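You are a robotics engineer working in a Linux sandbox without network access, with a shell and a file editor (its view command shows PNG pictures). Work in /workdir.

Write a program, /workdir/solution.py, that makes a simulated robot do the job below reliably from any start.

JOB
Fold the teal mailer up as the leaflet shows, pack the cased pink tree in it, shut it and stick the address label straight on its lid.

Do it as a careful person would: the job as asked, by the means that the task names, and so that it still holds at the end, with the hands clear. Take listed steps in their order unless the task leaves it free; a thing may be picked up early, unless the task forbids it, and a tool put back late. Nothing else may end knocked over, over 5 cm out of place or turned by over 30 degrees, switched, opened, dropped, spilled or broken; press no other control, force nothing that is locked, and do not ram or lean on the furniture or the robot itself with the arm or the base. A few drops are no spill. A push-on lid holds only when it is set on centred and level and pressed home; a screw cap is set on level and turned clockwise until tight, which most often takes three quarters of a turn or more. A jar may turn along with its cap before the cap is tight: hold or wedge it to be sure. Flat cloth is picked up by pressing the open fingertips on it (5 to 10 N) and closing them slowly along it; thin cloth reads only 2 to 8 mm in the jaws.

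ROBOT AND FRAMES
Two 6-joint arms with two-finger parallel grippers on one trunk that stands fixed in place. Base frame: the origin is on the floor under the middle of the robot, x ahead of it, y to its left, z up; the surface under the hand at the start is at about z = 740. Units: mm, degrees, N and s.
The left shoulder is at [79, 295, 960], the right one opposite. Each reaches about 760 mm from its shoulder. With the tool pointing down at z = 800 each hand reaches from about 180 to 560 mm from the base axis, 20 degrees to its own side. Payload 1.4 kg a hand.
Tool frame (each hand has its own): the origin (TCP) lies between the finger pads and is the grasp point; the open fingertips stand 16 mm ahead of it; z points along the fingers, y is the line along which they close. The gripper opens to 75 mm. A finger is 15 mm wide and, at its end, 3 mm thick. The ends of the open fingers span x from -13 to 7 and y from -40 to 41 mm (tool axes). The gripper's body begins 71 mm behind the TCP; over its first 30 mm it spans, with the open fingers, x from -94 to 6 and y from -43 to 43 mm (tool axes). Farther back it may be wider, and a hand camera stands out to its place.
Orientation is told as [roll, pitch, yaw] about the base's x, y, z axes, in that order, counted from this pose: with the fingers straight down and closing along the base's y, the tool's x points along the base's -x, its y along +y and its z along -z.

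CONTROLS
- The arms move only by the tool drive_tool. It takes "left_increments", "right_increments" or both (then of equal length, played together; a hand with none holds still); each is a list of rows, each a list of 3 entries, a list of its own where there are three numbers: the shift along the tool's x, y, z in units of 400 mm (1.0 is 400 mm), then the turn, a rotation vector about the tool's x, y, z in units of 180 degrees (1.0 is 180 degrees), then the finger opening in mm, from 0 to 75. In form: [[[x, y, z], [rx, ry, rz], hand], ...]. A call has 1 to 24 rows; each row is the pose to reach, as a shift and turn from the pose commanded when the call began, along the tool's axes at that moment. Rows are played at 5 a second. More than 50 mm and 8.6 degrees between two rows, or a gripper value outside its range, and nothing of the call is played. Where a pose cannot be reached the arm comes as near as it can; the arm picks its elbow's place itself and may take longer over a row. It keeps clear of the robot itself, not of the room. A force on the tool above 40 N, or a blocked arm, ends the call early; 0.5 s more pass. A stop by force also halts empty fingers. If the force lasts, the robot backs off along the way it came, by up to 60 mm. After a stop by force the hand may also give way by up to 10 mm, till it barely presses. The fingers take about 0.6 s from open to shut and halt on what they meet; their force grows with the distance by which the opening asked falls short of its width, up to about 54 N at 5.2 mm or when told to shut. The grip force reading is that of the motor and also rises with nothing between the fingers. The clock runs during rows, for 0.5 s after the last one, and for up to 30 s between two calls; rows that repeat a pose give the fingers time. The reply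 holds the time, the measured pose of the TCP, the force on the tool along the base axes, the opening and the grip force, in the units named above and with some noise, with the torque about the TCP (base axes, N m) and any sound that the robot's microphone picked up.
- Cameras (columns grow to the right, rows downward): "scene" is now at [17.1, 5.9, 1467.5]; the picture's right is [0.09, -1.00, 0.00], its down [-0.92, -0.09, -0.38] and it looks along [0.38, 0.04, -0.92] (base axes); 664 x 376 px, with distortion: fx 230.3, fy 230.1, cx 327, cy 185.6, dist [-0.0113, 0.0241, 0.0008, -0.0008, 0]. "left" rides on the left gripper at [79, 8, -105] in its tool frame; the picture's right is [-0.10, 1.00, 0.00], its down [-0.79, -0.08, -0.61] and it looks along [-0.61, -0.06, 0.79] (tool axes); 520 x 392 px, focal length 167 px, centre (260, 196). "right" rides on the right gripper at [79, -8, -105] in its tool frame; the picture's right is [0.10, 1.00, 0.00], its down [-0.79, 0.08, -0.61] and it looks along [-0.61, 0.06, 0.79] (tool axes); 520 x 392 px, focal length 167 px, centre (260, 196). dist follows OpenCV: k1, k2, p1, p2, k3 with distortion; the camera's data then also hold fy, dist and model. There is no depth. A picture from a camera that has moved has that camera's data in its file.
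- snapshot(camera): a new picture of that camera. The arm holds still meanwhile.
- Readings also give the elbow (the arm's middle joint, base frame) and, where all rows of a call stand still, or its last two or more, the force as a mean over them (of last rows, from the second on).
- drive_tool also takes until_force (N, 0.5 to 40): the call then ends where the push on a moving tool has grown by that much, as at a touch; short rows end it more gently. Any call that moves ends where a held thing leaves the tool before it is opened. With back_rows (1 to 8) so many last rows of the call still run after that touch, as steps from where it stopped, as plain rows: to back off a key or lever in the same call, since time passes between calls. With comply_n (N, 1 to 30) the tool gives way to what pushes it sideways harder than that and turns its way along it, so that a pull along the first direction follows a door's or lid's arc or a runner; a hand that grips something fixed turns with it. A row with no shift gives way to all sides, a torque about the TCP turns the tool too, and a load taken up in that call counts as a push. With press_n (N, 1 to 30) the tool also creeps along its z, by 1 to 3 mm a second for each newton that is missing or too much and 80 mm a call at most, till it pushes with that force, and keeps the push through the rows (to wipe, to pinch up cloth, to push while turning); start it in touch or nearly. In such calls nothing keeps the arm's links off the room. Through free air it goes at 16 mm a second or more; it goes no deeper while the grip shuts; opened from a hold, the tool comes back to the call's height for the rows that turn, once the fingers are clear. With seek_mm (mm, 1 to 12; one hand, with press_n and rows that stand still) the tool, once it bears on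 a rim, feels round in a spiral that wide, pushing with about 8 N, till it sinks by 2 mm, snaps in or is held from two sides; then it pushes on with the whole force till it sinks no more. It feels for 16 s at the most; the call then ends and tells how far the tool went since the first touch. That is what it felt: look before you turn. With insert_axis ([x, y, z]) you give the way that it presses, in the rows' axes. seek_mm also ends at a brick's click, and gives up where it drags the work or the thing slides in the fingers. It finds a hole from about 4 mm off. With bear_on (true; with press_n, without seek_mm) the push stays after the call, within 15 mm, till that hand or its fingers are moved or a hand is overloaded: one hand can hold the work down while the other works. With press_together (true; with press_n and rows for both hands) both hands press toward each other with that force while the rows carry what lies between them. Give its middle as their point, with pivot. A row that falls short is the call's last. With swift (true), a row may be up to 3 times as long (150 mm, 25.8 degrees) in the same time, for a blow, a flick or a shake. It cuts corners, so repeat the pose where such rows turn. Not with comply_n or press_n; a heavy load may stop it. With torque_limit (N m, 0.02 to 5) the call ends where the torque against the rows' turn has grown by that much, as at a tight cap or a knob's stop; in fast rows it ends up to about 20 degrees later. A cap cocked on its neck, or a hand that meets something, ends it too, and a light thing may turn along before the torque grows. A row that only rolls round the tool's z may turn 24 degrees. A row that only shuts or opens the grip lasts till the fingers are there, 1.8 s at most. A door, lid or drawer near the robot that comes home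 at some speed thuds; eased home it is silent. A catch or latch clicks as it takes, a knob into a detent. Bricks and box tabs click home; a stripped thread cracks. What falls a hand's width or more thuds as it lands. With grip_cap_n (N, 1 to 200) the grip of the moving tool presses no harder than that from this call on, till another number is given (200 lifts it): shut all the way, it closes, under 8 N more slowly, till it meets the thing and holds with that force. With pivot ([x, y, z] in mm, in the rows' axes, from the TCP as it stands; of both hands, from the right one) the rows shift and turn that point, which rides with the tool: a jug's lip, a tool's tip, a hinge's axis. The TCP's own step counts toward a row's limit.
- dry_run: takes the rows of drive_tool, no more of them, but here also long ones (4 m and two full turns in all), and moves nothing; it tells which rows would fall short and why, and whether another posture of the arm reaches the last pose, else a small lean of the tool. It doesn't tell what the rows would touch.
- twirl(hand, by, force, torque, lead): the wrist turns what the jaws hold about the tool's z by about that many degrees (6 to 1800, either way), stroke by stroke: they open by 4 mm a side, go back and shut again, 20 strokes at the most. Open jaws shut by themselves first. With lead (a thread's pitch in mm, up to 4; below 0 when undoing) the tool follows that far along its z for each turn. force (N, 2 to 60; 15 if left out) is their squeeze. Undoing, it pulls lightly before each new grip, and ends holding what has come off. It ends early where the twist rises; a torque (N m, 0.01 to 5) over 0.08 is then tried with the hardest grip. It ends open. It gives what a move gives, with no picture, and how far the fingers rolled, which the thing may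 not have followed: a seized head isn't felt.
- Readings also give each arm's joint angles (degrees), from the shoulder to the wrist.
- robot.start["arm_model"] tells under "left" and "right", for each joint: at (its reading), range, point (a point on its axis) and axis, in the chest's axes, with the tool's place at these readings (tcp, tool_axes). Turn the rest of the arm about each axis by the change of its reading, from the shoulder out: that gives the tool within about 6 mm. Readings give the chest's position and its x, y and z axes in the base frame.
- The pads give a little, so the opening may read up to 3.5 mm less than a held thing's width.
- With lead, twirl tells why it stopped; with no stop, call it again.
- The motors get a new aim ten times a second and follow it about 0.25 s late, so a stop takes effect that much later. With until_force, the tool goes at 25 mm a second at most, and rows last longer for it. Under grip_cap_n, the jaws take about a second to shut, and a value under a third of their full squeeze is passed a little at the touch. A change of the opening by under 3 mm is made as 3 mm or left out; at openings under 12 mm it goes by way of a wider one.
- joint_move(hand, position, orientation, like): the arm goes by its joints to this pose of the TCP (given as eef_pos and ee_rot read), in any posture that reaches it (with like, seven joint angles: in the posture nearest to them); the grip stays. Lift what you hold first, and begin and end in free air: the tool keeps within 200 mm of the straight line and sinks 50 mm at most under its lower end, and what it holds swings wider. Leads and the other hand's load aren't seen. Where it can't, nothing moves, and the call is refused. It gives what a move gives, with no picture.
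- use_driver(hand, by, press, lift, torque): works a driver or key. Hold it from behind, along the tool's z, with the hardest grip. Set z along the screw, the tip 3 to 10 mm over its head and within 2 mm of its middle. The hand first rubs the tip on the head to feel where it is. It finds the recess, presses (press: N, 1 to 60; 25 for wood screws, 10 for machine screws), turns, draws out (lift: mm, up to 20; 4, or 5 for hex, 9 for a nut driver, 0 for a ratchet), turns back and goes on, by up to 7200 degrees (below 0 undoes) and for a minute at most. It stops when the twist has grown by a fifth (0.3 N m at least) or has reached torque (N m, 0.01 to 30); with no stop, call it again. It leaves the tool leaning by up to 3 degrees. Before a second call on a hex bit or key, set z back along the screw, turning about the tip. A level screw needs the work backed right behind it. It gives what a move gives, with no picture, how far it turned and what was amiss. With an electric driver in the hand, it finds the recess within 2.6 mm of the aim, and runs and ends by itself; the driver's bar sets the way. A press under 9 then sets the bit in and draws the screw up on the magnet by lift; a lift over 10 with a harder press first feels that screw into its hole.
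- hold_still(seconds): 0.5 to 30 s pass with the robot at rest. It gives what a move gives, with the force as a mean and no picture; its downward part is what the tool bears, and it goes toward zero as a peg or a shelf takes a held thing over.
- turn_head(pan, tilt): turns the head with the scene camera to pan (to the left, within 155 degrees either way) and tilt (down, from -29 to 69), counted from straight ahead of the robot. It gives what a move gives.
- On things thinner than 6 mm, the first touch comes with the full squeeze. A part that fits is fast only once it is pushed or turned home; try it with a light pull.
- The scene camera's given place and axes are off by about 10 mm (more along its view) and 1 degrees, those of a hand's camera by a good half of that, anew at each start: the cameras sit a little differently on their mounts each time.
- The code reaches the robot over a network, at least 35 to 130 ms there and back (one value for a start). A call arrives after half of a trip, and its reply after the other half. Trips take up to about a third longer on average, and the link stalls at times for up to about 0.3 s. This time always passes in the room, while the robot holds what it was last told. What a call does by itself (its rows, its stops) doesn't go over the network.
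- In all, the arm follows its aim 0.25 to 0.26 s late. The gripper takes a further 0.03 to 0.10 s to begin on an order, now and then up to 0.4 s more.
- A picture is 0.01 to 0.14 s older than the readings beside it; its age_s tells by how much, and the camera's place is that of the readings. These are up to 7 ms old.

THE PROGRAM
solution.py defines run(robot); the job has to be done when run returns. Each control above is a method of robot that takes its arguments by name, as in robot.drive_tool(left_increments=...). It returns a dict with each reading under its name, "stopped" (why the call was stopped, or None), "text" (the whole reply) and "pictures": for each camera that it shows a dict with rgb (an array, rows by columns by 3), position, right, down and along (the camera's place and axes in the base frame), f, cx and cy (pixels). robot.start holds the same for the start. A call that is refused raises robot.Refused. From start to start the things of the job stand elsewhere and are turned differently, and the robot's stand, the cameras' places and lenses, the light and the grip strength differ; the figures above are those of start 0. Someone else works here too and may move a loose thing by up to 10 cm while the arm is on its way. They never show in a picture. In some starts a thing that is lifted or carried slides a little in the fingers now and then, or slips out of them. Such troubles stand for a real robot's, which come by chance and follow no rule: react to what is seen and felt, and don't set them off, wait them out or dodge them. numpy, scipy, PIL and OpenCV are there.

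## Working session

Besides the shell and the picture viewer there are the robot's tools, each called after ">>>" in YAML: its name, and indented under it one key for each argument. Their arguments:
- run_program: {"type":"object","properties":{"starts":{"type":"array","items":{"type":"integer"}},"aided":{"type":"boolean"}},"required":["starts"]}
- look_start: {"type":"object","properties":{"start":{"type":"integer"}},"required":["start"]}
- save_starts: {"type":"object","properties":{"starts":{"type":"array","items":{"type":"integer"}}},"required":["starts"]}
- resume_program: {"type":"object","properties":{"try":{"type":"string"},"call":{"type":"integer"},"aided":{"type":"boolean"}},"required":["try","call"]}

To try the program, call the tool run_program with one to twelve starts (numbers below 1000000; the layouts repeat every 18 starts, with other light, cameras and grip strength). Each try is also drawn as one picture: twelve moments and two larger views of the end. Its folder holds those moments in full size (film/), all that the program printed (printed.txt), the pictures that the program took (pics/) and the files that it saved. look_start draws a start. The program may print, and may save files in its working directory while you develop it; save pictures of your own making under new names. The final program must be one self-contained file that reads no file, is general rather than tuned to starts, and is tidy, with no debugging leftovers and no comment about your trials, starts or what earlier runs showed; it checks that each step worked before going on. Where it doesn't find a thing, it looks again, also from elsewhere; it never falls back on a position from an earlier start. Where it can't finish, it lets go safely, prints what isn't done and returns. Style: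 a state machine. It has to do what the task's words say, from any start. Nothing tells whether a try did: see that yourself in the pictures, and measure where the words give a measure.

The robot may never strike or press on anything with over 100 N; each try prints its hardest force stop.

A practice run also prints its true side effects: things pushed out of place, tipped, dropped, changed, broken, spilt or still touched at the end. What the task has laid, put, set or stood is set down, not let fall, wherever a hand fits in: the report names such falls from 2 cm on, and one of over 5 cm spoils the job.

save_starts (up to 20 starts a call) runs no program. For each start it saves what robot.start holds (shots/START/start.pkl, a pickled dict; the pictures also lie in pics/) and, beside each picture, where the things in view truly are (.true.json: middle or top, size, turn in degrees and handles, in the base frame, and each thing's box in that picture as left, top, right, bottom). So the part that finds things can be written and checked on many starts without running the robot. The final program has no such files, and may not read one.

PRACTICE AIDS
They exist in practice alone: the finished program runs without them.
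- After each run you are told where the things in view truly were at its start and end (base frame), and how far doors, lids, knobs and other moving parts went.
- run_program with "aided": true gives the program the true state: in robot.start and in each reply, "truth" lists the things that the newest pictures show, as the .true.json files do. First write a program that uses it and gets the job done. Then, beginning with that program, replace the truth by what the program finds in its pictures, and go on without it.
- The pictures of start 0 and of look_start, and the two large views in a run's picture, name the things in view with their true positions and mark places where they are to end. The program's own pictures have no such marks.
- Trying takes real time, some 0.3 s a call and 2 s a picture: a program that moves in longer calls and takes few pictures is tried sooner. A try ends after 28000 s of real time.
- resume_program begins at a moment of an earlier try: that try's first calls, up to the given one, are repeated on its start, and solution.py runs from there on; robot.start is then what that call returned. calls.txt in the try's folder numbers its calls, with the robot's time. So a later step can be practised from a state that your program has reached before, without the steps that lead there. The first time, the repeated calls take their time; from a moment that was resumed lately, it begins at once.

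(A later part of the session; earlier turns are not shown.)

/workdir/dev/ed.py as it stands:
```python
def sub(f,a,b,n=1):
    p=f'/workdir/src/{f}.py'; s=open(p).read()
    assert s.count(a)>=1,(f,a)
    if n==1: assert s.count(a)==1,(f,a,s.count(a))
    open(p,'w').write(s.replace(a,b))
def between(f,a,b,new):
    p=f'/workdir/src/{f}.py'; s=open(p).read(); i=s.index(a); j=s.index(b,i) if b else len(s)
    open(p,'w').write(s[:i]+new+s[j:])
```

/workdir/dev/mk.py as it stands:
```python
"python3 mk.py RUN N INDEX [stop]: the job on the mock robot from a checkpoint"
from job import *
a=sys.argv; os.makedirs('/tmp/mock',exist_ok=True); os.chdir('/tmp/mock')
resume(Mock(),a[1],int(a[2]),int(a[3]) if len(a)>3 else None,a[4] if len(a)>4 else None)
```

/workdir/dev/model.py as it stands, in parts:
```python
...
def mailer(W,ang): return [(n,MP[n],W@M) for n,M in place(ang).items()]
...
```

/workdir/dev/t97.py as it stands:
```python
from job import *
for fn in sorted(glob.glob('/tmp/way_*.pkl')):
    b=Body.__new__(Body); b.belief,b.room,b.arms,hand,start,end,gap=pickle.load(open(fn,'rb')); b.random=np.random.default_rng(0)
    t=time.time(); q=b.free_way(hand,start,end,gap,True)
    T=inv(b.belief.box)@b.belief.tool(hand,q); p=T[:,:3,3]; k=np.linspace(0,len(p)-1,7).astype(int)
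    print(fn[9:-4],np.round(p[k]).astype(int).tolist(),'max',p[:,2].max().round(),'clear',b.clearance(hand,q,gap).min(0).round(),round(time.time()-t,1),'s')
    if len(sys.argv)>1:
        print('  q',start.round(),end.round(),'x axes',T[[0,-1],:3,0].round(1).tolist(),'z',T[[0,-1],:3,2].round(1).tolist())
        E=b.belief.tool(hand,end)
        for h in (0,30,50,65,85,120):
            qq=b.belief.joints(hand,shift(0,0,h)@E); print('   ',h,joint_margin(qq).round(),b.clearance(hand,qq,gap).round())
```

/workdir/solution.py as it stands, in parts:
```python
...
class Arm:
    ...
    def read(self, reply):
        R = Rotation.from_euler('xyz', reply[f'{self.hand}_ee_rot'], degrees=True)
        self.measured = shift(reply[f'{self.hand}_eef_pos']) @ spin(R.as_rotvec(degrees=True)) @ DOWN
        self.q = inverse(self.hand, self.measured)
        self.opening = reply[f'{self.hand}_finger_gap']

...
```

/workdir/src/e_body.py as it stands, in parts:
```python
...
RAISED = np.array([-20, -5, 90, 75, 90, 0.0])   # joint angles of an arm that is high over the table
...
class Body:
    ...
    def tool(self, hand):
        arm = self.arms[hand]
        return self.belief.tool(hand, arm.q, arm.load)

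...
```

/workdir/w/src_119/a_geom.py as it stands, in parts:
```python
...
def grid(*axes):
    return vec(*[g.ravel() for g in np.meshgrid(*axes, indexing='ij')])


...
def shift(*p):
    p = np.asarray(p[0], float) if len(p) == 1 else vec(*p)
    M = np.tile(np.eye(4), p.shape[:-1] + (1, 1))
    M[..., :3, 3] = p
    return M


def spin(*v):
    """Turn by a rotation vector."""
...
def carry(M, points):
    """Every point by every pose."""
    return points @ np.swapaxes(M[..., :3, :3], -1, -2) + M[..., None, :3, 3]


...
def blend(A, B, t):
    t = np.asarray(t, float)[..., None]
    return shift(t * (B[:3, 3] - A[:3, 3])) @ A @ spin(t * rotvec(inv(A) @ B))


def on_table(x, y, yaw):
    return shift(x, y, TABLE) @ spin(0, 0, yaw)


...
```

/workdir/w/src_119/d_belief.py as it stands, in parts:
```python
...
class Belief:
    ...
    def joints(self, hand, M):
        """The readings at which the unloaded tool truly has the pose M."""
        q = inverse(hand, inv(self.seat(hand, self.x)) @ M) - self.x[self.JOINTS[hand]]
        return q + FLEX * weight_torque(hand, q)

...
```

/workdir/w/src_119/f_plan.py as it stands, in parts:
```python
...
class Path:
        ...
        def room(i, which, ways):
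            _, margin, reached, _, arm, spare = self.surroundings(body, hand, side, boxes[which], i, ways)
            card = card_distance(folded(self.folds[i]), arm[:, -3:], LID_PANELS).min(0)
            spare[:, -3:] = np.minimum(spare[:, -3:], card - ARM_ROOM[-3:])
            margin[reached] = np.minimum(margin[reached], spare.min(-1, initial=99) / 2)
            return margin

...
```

```bash
cd /workdir; python3 dev/build.py; cat dev/build.py; python3 - <<'EOF'
import ast,re,collections
s=open('/workdir/solution.py').read(); t=ast.parse(s)
print(len(s.splitlines()),'lines; long:',[(i+1,len(l)) for i,l in enumerate(s.splitlines()) if len(l)>122])
names=collections.Counter(re.findall(r'[A-Za-z_]\w*',s))
defs=set()
for n in ast.walk(t):
    if isinstance(n,(ast.FunctionDef,ast.ClassDef)): defs.add(n.name)
    if isinstance(n,ast.Name) and isinstance(n.ctx,ast.Store): defs.add(n.id)
    if isinstance(n,ast.Attribute) and isinstance(n.ctx,ast.Store): defs.add(n.attr)
    if isinstance(n,ast.alias): defs.add(n.asname or n.name)
    if isinstance(n,ast.arg): defs.add(n.arg)
print('once:',[d for d in defs if names[d]<2])
for f in ast.walk(t):
    if isinstance(f,ast.FunctionDef):
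        st={n.id for n in ast.walk(f) if isinstance(n,ast.Name) and isinstance(n.ctx,ast.Store)}|{a.arg for a in f.args.args}
        ld={n.id for n in ast.walk(f) if isinstance(n,ast.Name) and isinstance(n.ctx,ast.Load)}
        if st-ld-{'_','self'}: print(f.name,st-ld-{'_','self'})
EOF
sed -n 1,40p solution.py
```

```text
3011 lines
"join the sources into one self-contained solution.py"
import re,sys
ORDER='a_geom b_mailer c_sight d_belief dd_room e_body f_plan g_paths h_hands j_mover i_case k_label l_job'.split()
imports,parts=set(),[]
for m in ORDER:
    lines=open(f'/workdir/src/{m}.py').read().split('\n')
    body=[]
    for l in lines:
        if re.match(r'(import|from) ',l):
            if l.split()[1] not in ORDER: imports.add(l)
        else: body.append(l)
    parts.append('\n'.join(body).strip('\n'))
def merged(ls):
    plain=sorted(l for l in ls if l.startswith('import')); froms={}
    for l in ls:
        if l.startswith('from'):
            m,n=re.match(r'from (\S+) import (.*)',l).groups(); froms.setdefault(m,set()).update(n.split(', '))
    return plain+[f"from {m} import {', '.join(sorted(n))}" for m,n in sorted(froms.items())]
third=[l for l in imports if re.search(r'cv2|numpy|scipy',l)]
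head=open('/workdir/src/head.txt').read().strip('\n')
text=head+'\n\n'+'\n'.join(merged(imports-set(third)))+'\n\n'+'\n'.join(merged(third))+'\n\n'+'\n\n\n'.join(parts)+'\n'
open(sys.argv[1] if len(sys.argv)>1 else '/workdir/solution.py','w').write(text); print(len(text.split('\n')),'lines')
3010 lines; long: [(1072, 123), (1206, 127), (1278, 124), (1453, 123), (2411, 123), (2507, 123)]
once: []
holds_for {'folds'}
"""Folds the teal mailer, packs the cased pink tree, shuts the lid and sticks the address label on it.

A model of the mailer's creased blank is fitted to the pictures. That gives its place and every crease
angle, and it shows how the soft arms truly stand. For each fold the program chooses a hand, a way to turn
it and a place on the table that leave enough room, and afterwards it looks whether the fold has taken.
The state machine at the end of the file lists the steps.
"""

from collections import Counter
from contextlib import contextmanager, suppress
from copy import copy, deepcopy
from functools import cached_property, partial
from itertools import chain, product
from operator import attrgetter

import cv2
import numpy as np
from scipy import ndimage
from scipy.linalg import block_diag
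from scipy.optimize import least_squares
from scipy.sparse import csgraph, csr_array
from scipy.spatial.distance import cdist
from scipy.spatial.transform import Rotation

# ---------------------------------------------------------------------------
# Poses: 4 x 4 matrices in mm and degrees; every function takes stacks of them
# ---------------------------------------------------------------------------

TABLE = 740.0
DOWN = np.diag([-1.0, 1.0, -1.0, 1.0])


def vec(*parts):
    return np.stack(np.broadcast_arrays(*parts), -1).astype(float)


def grid(*axes):
    return vec(*[g.ravel() for g in np.meshgrid(*axes, indexing='ij')])
```

```bash
cd /workdir; cat src/dd_room.py; sed -n 1,39p src/k_label.py; grep -n -E '"""|#' src/a_geom.py src/b_mailer.py src/c_sight.py src/d_belief.py | cut -d: -f3- | cut -c1-190
```

```text
from contextlib import contextmanager
from functools import cached_property
from scipy import ndimage
from d_belief import *

# ---------------------------------------------------------------------------
# The other things on the table
# ---------------------------------------------------------------------------

CASE = np.array([100.0, 52.0, 41.0])
LABEL, LABEL_HEIGHT = np.array([86.0, 56.0]), 75.0


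def outline(half_x, half_y, z, count=8):
    t = np.linspace(-0.9, 0.9, count)
    return np.vstack([grid(t * half_x, (-half_y, half_y), [z]), grid((-half_x, half_x), t * half_y, [z])])


class Tints:
    """Maps of how much each pixel of a picture has of a quality."""

    def __init__(self, view):
        self.view = view
        self.red, self.green, self.blue = np.moveaxis(view.rgb / np.maximum(view.light, 25)[..., None], 2, 0)

    @cached_property
    def pink(self):
        return np.clip(np.minimum(4 * (self.red - self.green), 8 * (self.blue - self.green) + 0.8), 0, 1)

    @cached_property
    def brown(self):
        return np.clip(np.minimum(3 * (self.red - self.blue) - 0.3, 8 * (self.green - self.blue)), 0, 1)

    @cached_property
    def teal(self):
        return np.clip(4 * (np.minimum(self.green, self.blue) - self.red) - 0.4, 0, 1)

    @cached_property
    def gaudy(self):
        """Coloured, but neither teal nor green."""
        return np.clip(5 * (np.maximum(self.red, self.blue - 0.2) - np.minimum(self.green, self.blue)) - 0.8, 0, 1)

    @cached_property
    def bright(self):
        """The logarithm of the brightness; teal does not count as dark."""
        return np.log(self.view.light + 1.5 * np.maximum(self.view.teal - 8, 0) + 10)

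    @cached_property
    def dark(self):
        return np.clip(2.2 - 4 * self.view.rgb.max(2) / np.percentile(self.view.light, 65), 0, 1)

    @cached_property
    def line(self):
        """Darker than both its sides."""
        around = cv2.morphologyEx(self.view.light, cv2.MORPH_CLOSE, np.ones((7, 7), np.uint8))
        return np.clip(2 * (1 - self.view.light / np.maximum(around, 20)), 0, 1)


class Pattern:
    """How a thing looks: parts of (tint, weight, points in its frame), and the score that makes it sure."""

    def __init__(self, enough, *parts):
        self.enough, self.parts = enough, parts

    def score(self, tints, camera, poses):
        total = 0
        for tint, weight, points in self.parts:
            pixels = tints.view.project(camera, carry(poses, points))
            values = ndimage.map_coordinates(getattr(tints, tint), pixels.T[::-1], order=1, mode='nearest')
            total = total + weight * values.mean(0) - (~tints.view.shows(pixels, 0)).mean(-1) * 0.3
        return total

    def find(self, tints, camera, spots, step=(8, 8, 10)):
        """The best pose on the table near any of the spots (x, y, yaw), or None."""
        if not len(spots):
            return None
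        scores = np.concatenate([self.score(tints, camera, on_table(*part.T))
                                 for part in np.array_split(spots, 1 + len(spots) // 5000)])
        best = spots[np.argsort(scores)[-36:]]
        around = grid(*3 * [(0, -1, 1)]) * step
        for scale in np.repeat((0.5, 0.25, 0.12, 0.05), 3):
            tries = best[:, None] + scale * around
            scores = self.score(tints, camera, on_table(*tries.reshape(-1, 3).T)).reshape(len(best), -1)
            best = tries[np.arange(len(best)), scores.argmax(1)]
        return on_table(*best[scores.max(1).argmax()]) if scores.max() > self.enough else None


def label_edges(reach):
    return [('bright', 0.5, outline(*(LABEL / 2 - reach), LABEL_HEIGHT)),
            ('bright', -0.5, outline(*(LABEL / 2 + reach), LABEL_HEIGHT))]


TREE = Pattern(1.0, ('pink', 0.8, grid((14, 24, 34), (-10, 0, 10), [24])),
               ('brown', 0.8, grid((-37, -31), (-10, 0, 10), [22])), ('line', 1.2, outline(48.5, 24.5, 3, 12)),
               ('gaudy', -1.5, outline(62, 40, 20)), ('gaudy', -0.7, grid((-15, -5), (-14, 14), [22])))
TREE_NEARBY = Pattern(0.9, *TREE.parts[:2], ('gaudy', -1.5, outline(56, 32, 0)),
                      *[('dark', 1.2, outline(49.5, 25.5, z, 12)) for z in (2, 6)],
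                      *[('dark', -0.87, outline(*size, 12)) for size in ((52, 28, -2), (46, 22, 11), (54, 30, 10))])
FEEDER = Pattern(0.6, *label_edges(4), ('bright', 0.5, grid((-30, 0, 30), (-15, 15), [LABEL_HEIGHT])),
                 ('bright', -0.25, grid((58, 88), (-45, 0, 45), [LABEL_HEIGHT])),
                 ('bright', -0.25, grid((0, 30), (-45, 45), [LABEL_HEIGHT])),
                 ('teal', -1, outline(55, 40, LABEL_HEIGHT)))
LABEL_ON_FEEDER = Pattern(0.4, *label_edges(1.2), *label_edges(3))
TREE_IN_MAILER = Pattern(0.5, *TREE.parts[:2])
LABEL_ON_LID = Pattern(0.6, ('teal', -1, outline(*(LABEL / 2 - 3), WALL)), ('teal', 1, outline(*(LABEL / 2 + 3), WALL)))
LEAFLET = Pattern(0.6, ('bright', 1, grid([5], np.linspace(-200, 200, 21), [3])),
                  ('bright', -1, grid([-6], np.linspace(-200, 200, 21), [0])),
                  ('teal', 0.4, grid((30, 40), (90, 105, 120), [45])),
                  ('teal', 0.4, grid((25, 45), (-65, -85, -140), [45])),
                  ('teal', -2, grid((-5, 5), np.linspace(-200, 200, 21), [3])),
                  ('teal', -1, grid((30, 40), (-190, -20, 20, 190), [45])))


def block(pose, low, high):
    """The planes that bound a box."""
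    return np.c_[np.vstack([np.eye(3), -np.eye(3)]), np.r_[-np.array(high), low]] @ inv(pose)


def find_tree(view, camera):
    tints, cells = Tints(view), grid(np.arange(150, 800, 7.0), np.arange(-450, 560, 7.0), [TABLE + 24])
    pixels = view.project(camera, cells)
    seen = view.shows(pixels) & (apply(inv(camera), cells)[:, 2] > 20)
    crowns = cells[seen & (sample(cv2.blur(tints.pink, (5, 5)), pixels[None])[0] > 0.3), None]
    yaws = np.arange(0, 360, 10)
    return TREE.find(tints, camera, vec(crowns[..., 0] - 24 * cosd(yaws), crowns[..., 1] - 24 * sind(yaws),
                                        yaws).reshape(-1, 3))


def find_feeder(view, camera):
    return FEEDER.find(Tints(view), camera, grid(np.arange(220, 760, 10.0), np.arange(-520, 520, 10.0),
                                                 np.arange(-60, 61, 15)))


def find_leaflet(view, camera):
    return LEAFLET.find(Tints(view), camera, grid(np.arange(520, 860, 6.0), np.arange(-240, 241, 20.0),
                                                  np.arange(-30, 31, 2)), (6, 20, 2))


FINDERS = {'tree': find_tree, 'feeder': find_feeder, 'leaflet': find_leaflet}


class Room:
    """What stands on the table, from a picture of the scene. Things that were not found are None."""

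    CELL, daring = 4.0, 0
    AXES = np.arange(0, 900, CELL), np.arange(-800, 800, CELL)

    def __init__(self, view, camera):
        tints = Tints(view)
        self.tree, self.feeder, self.leaflet = (find(view, camera) for find in FINDERS.values())
        xs, ys = self.AXES
        cells = grid(xs, ys, [TABLE]).reshape(len(xs), len(ys), 3)
        brown, teal, gaudy = (top_view(view, camera, image, cells)[0] for image in (tints.brown, tints.teal, tints.gaudy))
        middle = (abs(cells[..., 1]) < 300) & (teal < 0.3)
        floor = ((brown > 0.3) & middle).sum(1) > 0.6 * middle.sum(1)
        self.edge = max([185.0, *xs[floor & (xs < 450)]])
        clutter = (gaudy > 0.3) & (cells[..., 0] > self.edge + 8) & (cells[..., 0] < 760)
        if self.tree is not None:
            clutter &= (abs(apply(inv(self.tree), cells)[..., :2]) > CASE[:2] / 2 + 22).any(-1)
        low = ndimage.binary_opening(ndimage.binary_closing(clutter, np.ones((2, 2))), np.ones((5, 5)))
        tall = ndimage.binary_opening(clutter & (brown > 0.3), np.ones((16, 12)))
        self.clutter = [(self.CELL * ndimage.distance_transform_edt(~mask) - 4, TABLE + height)
                        for mask, height in ((low, 68), (tall, 220)) if mask.any()]

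    @contextmanager
    def without(self, name, daring=0):
        """A thing that a hand goes for is no obstacle meanwhile. The others are drawn generously, so a daring hand
        may come that much nearer to them."""
        pose, self.daring = getattr(self, name), daring
        setattr(self, name, None)
        try:
            yield pose
        finally:
            setattr(self, name, pose)
            self.daring = 0

    def obstacles(self, points):
        """Distance of points from the things on the table."""
        bodies = []
        if self.feeder is not None:
            bodies += [block(self.feeder, (-22, -60, 0), (102, 60, 77)), block(self.feeder, (-45, -30, 68), (0, 30, 77))]
        if self.leaflet is not None:
            bodies.append(block(self.leaflet @ spin(0, 33, 0), (-3, -230, -99), (300, 230, 420)))
        if self.tree is not None:
            bodies.append(block(self.tree, (-52, -28, 0), (52, 28, 42)))
        result = np.full(points.shape[:-1], 999.0)
        for planes in bodies:
            result = np.minimum(result, beyond(planes, points))
        i, j = ((points[..., k] - axis[0]).clip(0, np.ptp(axis)) / self.CELL + 0.5 for k, axis in enumerate(self.AXES))
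        for field, top in self.clutter:
            beside = field[i.astype(int), j.astype(int)].clip(0)
            result = np.minimum(result, np.sqrt(beside ** 2 + (points[..., 2] - top).clip(0) ** 2))
        return result + self.daring
from i_case import *

# ---------------------------------------------------------------------------
# The address label
# ---------------------------------------------------------------------------

STUCK = shift(2, -15, WALL)   # the label on the lid, where the leaflet draws it
NIP = -27.0                   # the fingertips hold the label up to here, from its middle
FREE = LABEL[0] / 2 - NIP
OVERHANG = 31.0               # so much of the label is clear of the feeder, and can swing up
DROOP = 5


def label_path(folds, feeder):
    """The lower finger swings the end that overhangs the feeder up into the slant of the hand, which then nips it.
    On the lid the free end touches first; the hand swings down round it, and then draws its lower finger out."""
    flip, pitch, slant, slope = choices((1, -1), (-30, -15, -7, 0, 7, 15, 30), (25, 33, 41, 50, 58, 65),
                                        (28, 36, 45))

    def nip(x, z, tilt, above=0):
        return posed(vec(x, 0, z), 90 * flip, pitch, -flip * (90 - tilt)) @ shift(0, flip * above, 0)

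    def scoop(short, above=0, way=(0, 0, 0)):
        """The fingers point at the feeder's lip, or past it."""
        lip = OVERHANG - LABEL[0] / 2
        return feeder @ shift(way) @ nip(lip, LABEL_HEIGHT, slant, above) @ shift(0, 0, -short)

    def swing(angle, height=0):
        return STUCK @ nip(NIP + FREE * (1 - cosd(angle)), FREE * sind(angle) + height, slope)

    steep, held = slope + DROOP, OVERHANG - LABEL[0] / 2 - NIP
    under = np.clip(OVERHANG * cosd(slant) - 12, 7, held), OVERHANG * sind(slant) - 4.5 - slant / 10
    return Path([(pose, 26, folds) for pose in (scoop(*under, vec(0.4 * slant - 48, 0, 6)), scoop(*under),
                                                scoop(held + np.maximum(slant - 50, 0) / 2), scoop(held))]
                + [(pose, 0, folds) for pose in (scoop(held, 0, (-20, 0, 70)), swing(steep, 45), swing(steep, 5),
                                                 swing(steep), swing(steep * 2 / 3), swing(steep / 3), swing(4))]
                + [(STUCK @ nip(NIP - back, z, slope, 6), 12, folds) for back, z in ((0, 5), (28, 4), (45, 25))],
                ('lid', 'front', 'tuck'), bias=(slant / 30) ** 2 + slope / 15 + abs(pitch) / 30)

# ---------------------------------------------------------------------------
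# Poses: 4 x 4 matrices in mm and degrees; every function takes stacks of them
# ---------------------------------------------------------------------------
    """Turn by a rotation vector."""
    """Turn about x, y or z (0, 1 or 2)."""
    """Shift by d[:3] and turn by d[3:6] about a point."""
    """Every point by every pose."""
    """How far points lie outside the convex body that these planes bound."""
    """x, y and yaw of a pose."""
# ---------------------------------------------------------------------------
# The arms
# ---------------------------------------------------------------------------
STIFFNESS = np.array([75, 75, 77, 10.5, 10.8, 10.5])     # N m / rad of the motors
FLEX = np.array([0, 0.05, 0.06, 0.15, 0.3, 0.1])        # degrees / N m behind the encoders
FRICTION = np.array([0.08, 0.25, 0.18, 0.1, 0.12, 0.1])  # degrees that a joint trails
                  (0, 0, -1, 785)], float)   # the plate that carries both arms
BERTH = 14   # mm from its trunk within which the robot takes no command
    """Frames of the upper arm, the forearm, the two wrist links and the tool."""
    """Joint angles for a tool pose; far outside their range where there are none."""
    """Degrees to the nearest joint limit; a stretched elbow counts as one."""
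    """Direction of each joint's axis and a point on it, from the links' frames."""
    """Metres that a point moves per radian of each joint."""
# Points of the tool: the middle of the shut fingertips, their corner on the camera's side, and the pads' middle.
    """Tool pose with its point `at` on `point`. Unturned, the fingers point down and close along y
    with the camera toward -x; pitch leans the hand toward +x and roll toward -y."""
    """How far an arm's balls are from the plate, and those of its hand also from the shoulders."""
    """Centres and radii of balls that cover an arm, the fingers first."""
# ---------------------------------------------------------------------------
# The mailer. Its frame lies on the table under the middle of its bottom, x toward the lid.
# ---------------------------------------------------------------------------
CARD, WALL = 2.6, 60.5   # thickness of the card, height of a finished side
    """A flat piece of card that turns about a crease on its parent; angles count from flat."""
    """Poses of all panels, each from its place in the flat blank, for these crease angles."""
    """Distance from points to each panel, the panels first."""
    """Points along the rims of the panels, with their outward normals, panels and rings."""
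# ---------------------------------------------------------------------------
# Pictures
# ---------------------------------------------------------------------------
    """A picture with its lens, the pose given for its camera, and its colours balanced."""
        """Pixels of points on a rim, and the rim's outward normals in the picture."""
    """The image along each normal, smoothed along the rim."""
    """How much a profile of half-pixel steps drops at each of them."""
# ---------------------------------------------------------------------------
# Where a hand's camera sits, from the outline of its fingers
# ---------------------------------------------------------------------------
    """Points on the fingers' outline as the camera sees it, with tangents and outward directions."""
    """The camera's true pose on the tool, and the share of the outline that agrees with it."""
# ---------------------------------------------------------------------------
# Fitting the mailer's rims to a picture
# ---------------------------------------------------------------------------
    """Where rays enter a convex body, in ray lengths (inf for a miss), and by which plane."""
    """Along rays through points: distance (1 at the point), the panel met, and if by a face."""
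    """The rims that a camera, posed in the mailer's frame, ought to show: steps from teal to something else,
    and lines where a cut edge looks thin and has teal on both sides."""
        """Pixels that each sample moves outward as the camera is nudged, and as the creases turn."""
        """Offsets to the nearest clear step or line, and where there is one."""
    """A picture, its camera's pose in the mailer's frame, and balls that hide things; some ride with the camera."""
        """How much of the teal in the picture these crease angles do not account for."""
    """The change of the crease angles and of each camera's pose that best explains the pictures."""
        """Those of the loose creases whose panels are not seen where they should be, the worst first."""
        """The angle of one crease at which most rims agree with the pictures."""
    """An image laid flat on a level plane, and where the picture covers it."""
    """Pose of the mailer: its outline, as the camera casts it on the table, is tried at every place and turn."""
# ---------------------------------------------------------------------------
# What is believed about the arms, the cameras and the mailer: one Kalman filter
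# ---------------------------------------------------------------------------
        self.locked = np.array([panel.name.endswith(('bottom', 'top')) for panel in PANELS])   # too narrow to be seen
        """The angles that the links truly have at the readings q."""
        """The readings at which the unloaded tool truly has the pose M."""
        """Creases that have been bent creep unless they are locked, and the mailer is easily nudged."""
        """The mailer may have moved on the table, to about this pose."""
        """Fit the mailer to pictures. A sight is a picture, its camera's pose as a function of the states,
        the doubt that is left in that pose, and which of the balls that hide things ride with the camera."""
```

```bash
cd /workdir; for n in 1072 1206 1278 1453 2411 2507; do sed -n ${n}p solution.py; done; awk 'length>120' solution.py | wc -l; sed -n '/def free_way/,/def travel/p' src/e_body.py
```

```text
        return np.concatenate([centres, carry(self.belief.tool(hand, q, load), held[:, :3])], -2), np.r_[radii, held[:, 3]]
            aside = level @ blend(*tools, 1 - self.random.random((300, 2)) ** 2) @ spin(self.random.normal(0, 18, (300, 2, 3)))
        return view, partial(self.camera, name, view), np.repeat((0.3, 0.03) if name == 'scene' else (0.7, 0.15), 3), riding
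        """Roughly, how much room (up to 12) the joints and the surroundings leave for each of many poses of the mailer."""
        merit = np.sum([np.where(room > 1, 6 + np.minimum(room, 12) / len(rooms), 0) for room in rooms[1:]], 0) - cost / 60
        places = on_table(*grid(np.arange(self.room.edge + 45, 660, 15), np.arange(100, 420, 15), np.arange(0, 180, 15)).T)
12
    def free_way(self, hand, start, end, gap, low):
        """Joint angles that lead through free air from one posture to another, by a road map whose roads are
        checked as they are needed. Near its ends the way may be about as tight as they are.
        A low way goes round things rather than over them."""
        ends = np.array([start, end])
        tight, tools = np.minimum(self.clearance(hand, ends, gap), 25), self.belief.tool(hand, ends)
        marks = np.array([TIP, WRIST_CENTRE])

        def lack(q):
            if not len(q):
                return np.zeros(0)
            away = norm(carry(self.belief.tool(hand, q), marks)[:, None] - carry(tools, marks)).mean(-1)
            needed = np.minimum((tight + away[..., None] / 8).min(1) - 3, 18 if low else 22)
            return np.maximum((needed - self.clearance(hand, q, gap)).max(1), -joint_margin(q))

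        def road(a, b):
            return np.linspace(a, b, int(abs(b - a).max() / 1.5) + 2)[1:]

        if lack(road(start, end)).max() <= 0:
            return road(start, end)
        height, lean = (grid((30, 50, 65, 85), [0]) if low else grid((15, 40, 90, 150), (0, 0.5, 1))).T[..., None]
        above = shift(0, 0, (1 - lean) * height) @ tools @ shift(0, 0, -lean * height)
        if low:
            level = shift(self.random.normal((0, 0, 65), (60, 100, 20), (300, 2, 3)))
            aside = level @ blend(*tools, 1 - self.random.random((300, 2)) ** 2) @ spin(self.random.normal(0, 18, (300, 2, 3)))
            above = np.concatenate([above, aside])
        share = np.array([0.15, 0.3, 0.6, 1])[:, None, None]
        nodes = np.vstack([ends, *self.belief.joints(hand, above), *(ends + share * (RAISED - ends)),
                           *(ends + share * (RAISED - ends) * (0, 1, 1, 1, 0, 0))])
        kept = 110 if low else 40
        for allowed in (0, 0, 0, 3, 6, 12):
            nodes = nodes[(lack(nodes) <= allowed) | (np.arange(len(nodes)) < 2)]
            nodes = nodes[np.r_[:min(len(nodes), kept), max(len(nodes) - 40, kept):len(nodes)]]
            lengths, checked = cdist(*2 * [nodes * (1, 1, 1, 0.6, 0.6, 0.4)]) ** 1.2 + 8, set()
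            lifts = low * np.maximum(self.belief.tool(hand, nodes)[:, 2, 3] - tools[:, 2, 3].min(), 0) / 70
            lengths *= 1 + lifts ** 2 + lifts[:, None] ** 2
            first, second = np.triu_indices(len(nodes), 1)
            for t in (0.5, 0.25, 0.75):
                free = lack(nodes[first] + t * (nodes[second] - nodes[first])) <= allowed
                lengths[first[~free], second[~free]] = lengths[second[~free], first[~free]] = 0
                first, second = first[free], second[free]
            for _ in range(100):
                before, chain = csgraph.dijkstra(lengths, indices=1, return_predecessors=True)[1], [0]
                while chain[-1] not in (1, -9999):
                    chain.append(before[chain[-1]])
                if chain[-1] != 1:
                    break
                for a, b in zip(chain, chain[1:]):
                    if (a, b) not in checked and lack(road(nodes[a], nodes[b])).max() > allowed:
                        lengths[a, b] = lengths[b, a] = 0
                        break
                    checked.add((a, b))
                else:
                    return np.vstack([road(nodes[a], nodes[b]) for a, b in zip(chain, chain[1:])])
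            seeds = ends[self.random.integers(2, size=80)]
            seeds += self.random.random((80, 1)) ** 2 * (nodes[self.random.integers(len(nodes), size=80)] - seeds)
            steps = self.random.normal((0, -0.4, -0.4, 0, 0, 0), 1, seeds.shape) * self.random.uniform(2, 15, (80, 1))
            nodes = np.vstack([nodes, seeds + steps])
        raise Trouble(f'no free way for the {hand} hand')

    def travel(self, hand, pose, gap=None, low=False):
```

```bash
cd /workdir/dev; export OMP_NUM_THREADS=1 OPENBLAS_NUM_THREADS=1; python3 - <<'EOF'
from ed import *
between('e_body','''        height, lean = (grid((30, 50''','''        kept = 110''','''        share = np.array([0.15, 0.3, 0.6, 1])[:, None, None]
        nodes = np.vstack([ends, *self.belief.joints(hand, self.waypoints(tools, low)), *(ends + share * (RAISED - ends)),
                           *(ends + share * (RAISED - ends) * (0, 1, 1, 1, 0, 0))])
''')
sub('e_body','''    def free_way(self''','''    def waypoints(self, tools, low):
        """Poses of a tool that may lie on the way between two others."""
        if not low:
            height, lean = grid((15, 40, 90, 150), (0, 0.5, 1)).T[..., None]
            return shift(0, 0, (1 - lean) * height) @ tools @ shift(0, 0, -lean * height)
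        aside = shift(self.random.normal((0, 0, 65), (60, 100, 20), (300, 2, 3)))
        aside = aside @ blend(*tools, 1 - self.random.random((300, 2)) ** 2) @ spin(self.random.normal(0, 18, (300, 2, 3)))
        return np.concatenate([shift(0, 0, grid((30, 50, 65, 85))) @ tools, aside])

    def free_way(self''')
sub('e_body','''        aside = aside @ blend(*tools, 1 - self.random.random((300, 2)) ** 2) @ spin(self.random.normal(0, 18, (300, 2, 3)))
        return np.concatenate([shift(0, 0, grid((30, 50, 65, 85))) @ tools, aside])''','''        between = blend(*tools, 1 - self.random.random((300, 2)) ** 2) @ spin(self.random.normal(0, 18, (300, 2, 3)))
        return np.concatenate([shift(0, 0, grid((30, 50, 65, 85))) @ tools, aside @ between])''')
sub('e_body','''        return np.concatenate([centres, carry(self.belief.tool(hand, q, load), held[:, :3])], -2), np.r_[radii, held[:, 3]]''',
'''        carried = carry(self.belief.tool(hand, q, load), held[:, :3])
        return np.concatenate([centres, carried], -2), np.r_[radii, held[:, 3]]''')
sub('e_body','''        return view, partial(self.camera, name, view), np.repeat((0.3, 0.03) if name == 'scene' else (0.7, 0.15), 3), riding''',
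'''        doubt = np.repeat((0.3, 0.03) if name == 'scene' else (0.7, 0.15), 3)
        return view, partial(self.camera, name, view), doubt, riding''')
sub('f_plan','''"""Roughly, how much room (up to 12) the joints and the surroundings leave for each of many poses of the mailer."""''',
'''"""Roughly, how much room (up to 12) the joints and the surroundings leave at many poses of the mailer."""''')
sub('j_mover',''' for room in rooms[1:]], 0) - cost / 60
        merit -= 20 *''',''' for room in rooms[1:]], 0)
        merit = merit - cost / 60
        merit -= 20 *''')
sub('i_case','''        places = on_table(*grid(np.arange(self.room.edge + 45, 660, 15), np.arange(100, 420, 15), np.arange(0, 180, 15)).T)
''','''        spots = grid(np.arange(self.room.edge + 45, 660, 15), np.arange(100, 420, 15), np.arange(0, 180, 15))
        places = on_table(*spots.T)
''')
EOF
python3 t97.py | cut -c1-20,150-; cd ..; python3 dev/build.py w/sol_120.py; rm -rf w/src_120; cp -r src w/src_120; cd dev; (timeout 280 python3 mk.py 119_start201 0 2 2>&1 | tail -3 | cut -c1-200) & (timeout 280 python3 mk.py 119_start204 41 2 2>&1 | grep -E "^[0-9]+-|Error|Trace|folded|Not" | cut -c1-70 | tail -32); wait; cat h.py | grep -n -A12 "def sol"; ls ../runs | tail -3
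```

```text
115_start115 [[314,  20.  66. 512.] 0.8 s
115_start120 [[386, 21.  19. 218.] 2.2 s
115_start51 [[430, 32.  36. 234.] 2.3 s
118_start131 [[396, 21.  37. 272.] 2.2 s
118_start158 [[399, .  36. 223.] 2.2 s
119_start199 [[489, 8.  23. 134.] 2.4 s
119_start204 [[281, 18.  74. 178.] 1.9 s
119_start206 [[460,   21.  60. 250.] 2.4 s
3018 lines
    _,name,v,_,_=pickle.load(open(glob.glob(f'/workdir/runs/{run}/scene1.pkl')[0],'rb')); b.room=Room(v,b.camera(name,v))
                                  ~~~~~~~~~~~~~~~~~~~~~~~~~~~~~~~~~~~~~~~~~~~~^^^
IndexError: list index out of range
41-60 [2] make room: True |  | est 445 -78 -5 4s 508M
60-88 [3] lift the left edge: True | Linner ?/22 | est 445 -78 -5 0s 5
88-116 [4] lift the right edge: True | Rinner ?/23 | est 445 -78 -5 0s
116-165 [5] crease the front wall: False | front ?/23 | est 440 -140 4
165-199 [5] crease the front wall: True | front ?/38 | est 440 -140 40
199-214 [6] raise the front wall: True | front ?/86 | est 440 -140 40 
214-241 [7] crease the back wall: True | back ?/12 | est 439 -140 40 1
241-277 [8] raise the back wall: True | back ?/74 Lwing ?/5 | est 439 
277-304 [9] fold in the left back ear: True | Lbear ?/79 | est 439 -14
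304-329 [10] fold in the left front ear: True | Lfear ?/79 | est 439 -
329-371 [11] fold in the right back ear: True | Rbear ?/79 | est 420 -
371-395 [12] fold in the right front ear: True | Rfear ?/79 | est 419 
395-432 [13] crease the top of the left side: True | Louter ?/24 Ltop 
432-495 [14] close the left side: True | back ?/86 Lfear ?/90 Lbear ?/
495-495 [15] press the left side home: True |  | est 419 -60 -10 0s 50
495-532 [16] crease the top of the right side: True | Router ?/24 Rtop
532-595 [17] close the right side: True | Rfear ?/90 Rbear ?/90 Router
595-595 [18] press the right side home: True |  | est 418 -60 -10 0s 5
595-631 [19] pack the tree: True |  | est 420 -120 40 10s 520M
631-662 [20] bend the tuck flap: True | tuck ?/64 | est 420 -120 40 2s
662-695 [21] bend the left wing: True | Lwing ?/89 | est 420 -120 40 1
695-745 [22] bend the right wing: True | Rwing ?/89 | est 420 -120 -30
745-775 [24] shut the lid: True | back ?/90 lid ?/90 tuck ?/89 | est 4
775-782 [25] take the label: True |  | est 420 -120 -30 0s 520M
782-800 [26] lay the label on the lid: True |  | est 420 -120 -30 0s 5
800-821 [27] press the label down: True |  | est 420 -120 -30 0s 520M
The mailer is folded, packed, shut and labelled.
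106:def sol(mod): open('/workdir/solution.py','w').write(f"import sys; sys.path.insert(0,'/workdir/dev')\nfrom {mod} import run\n")
107-def upgrade(b,cls): b.__class__=cls; return b
108-def snap(b,tag=''): b.snapshot('scene'); tr(b,tag)
109-ONLY=[]
110-
111-_vi=View.__init__
112-def vi(s,p): _vi(s,p); s.pic=p
113-View.__init__=vi
114-View.__getstate__=lambda s:{'pic':s.pic} if hasattr(s,'pic') else s.__dict__
115-View.__setstate__=lambda s,d:vi(s,d['pic']) if len(d)==1 else s.__dict__.update(d)
119_start201
119_start204
119_start206
```

```bash
cd /workdir/dev; python3 -c "import h; h.sol('job')"; cat ../solution.py
```

```text
import sys; sys.path.insert(0,'/workdir/dev')
from job import run
```

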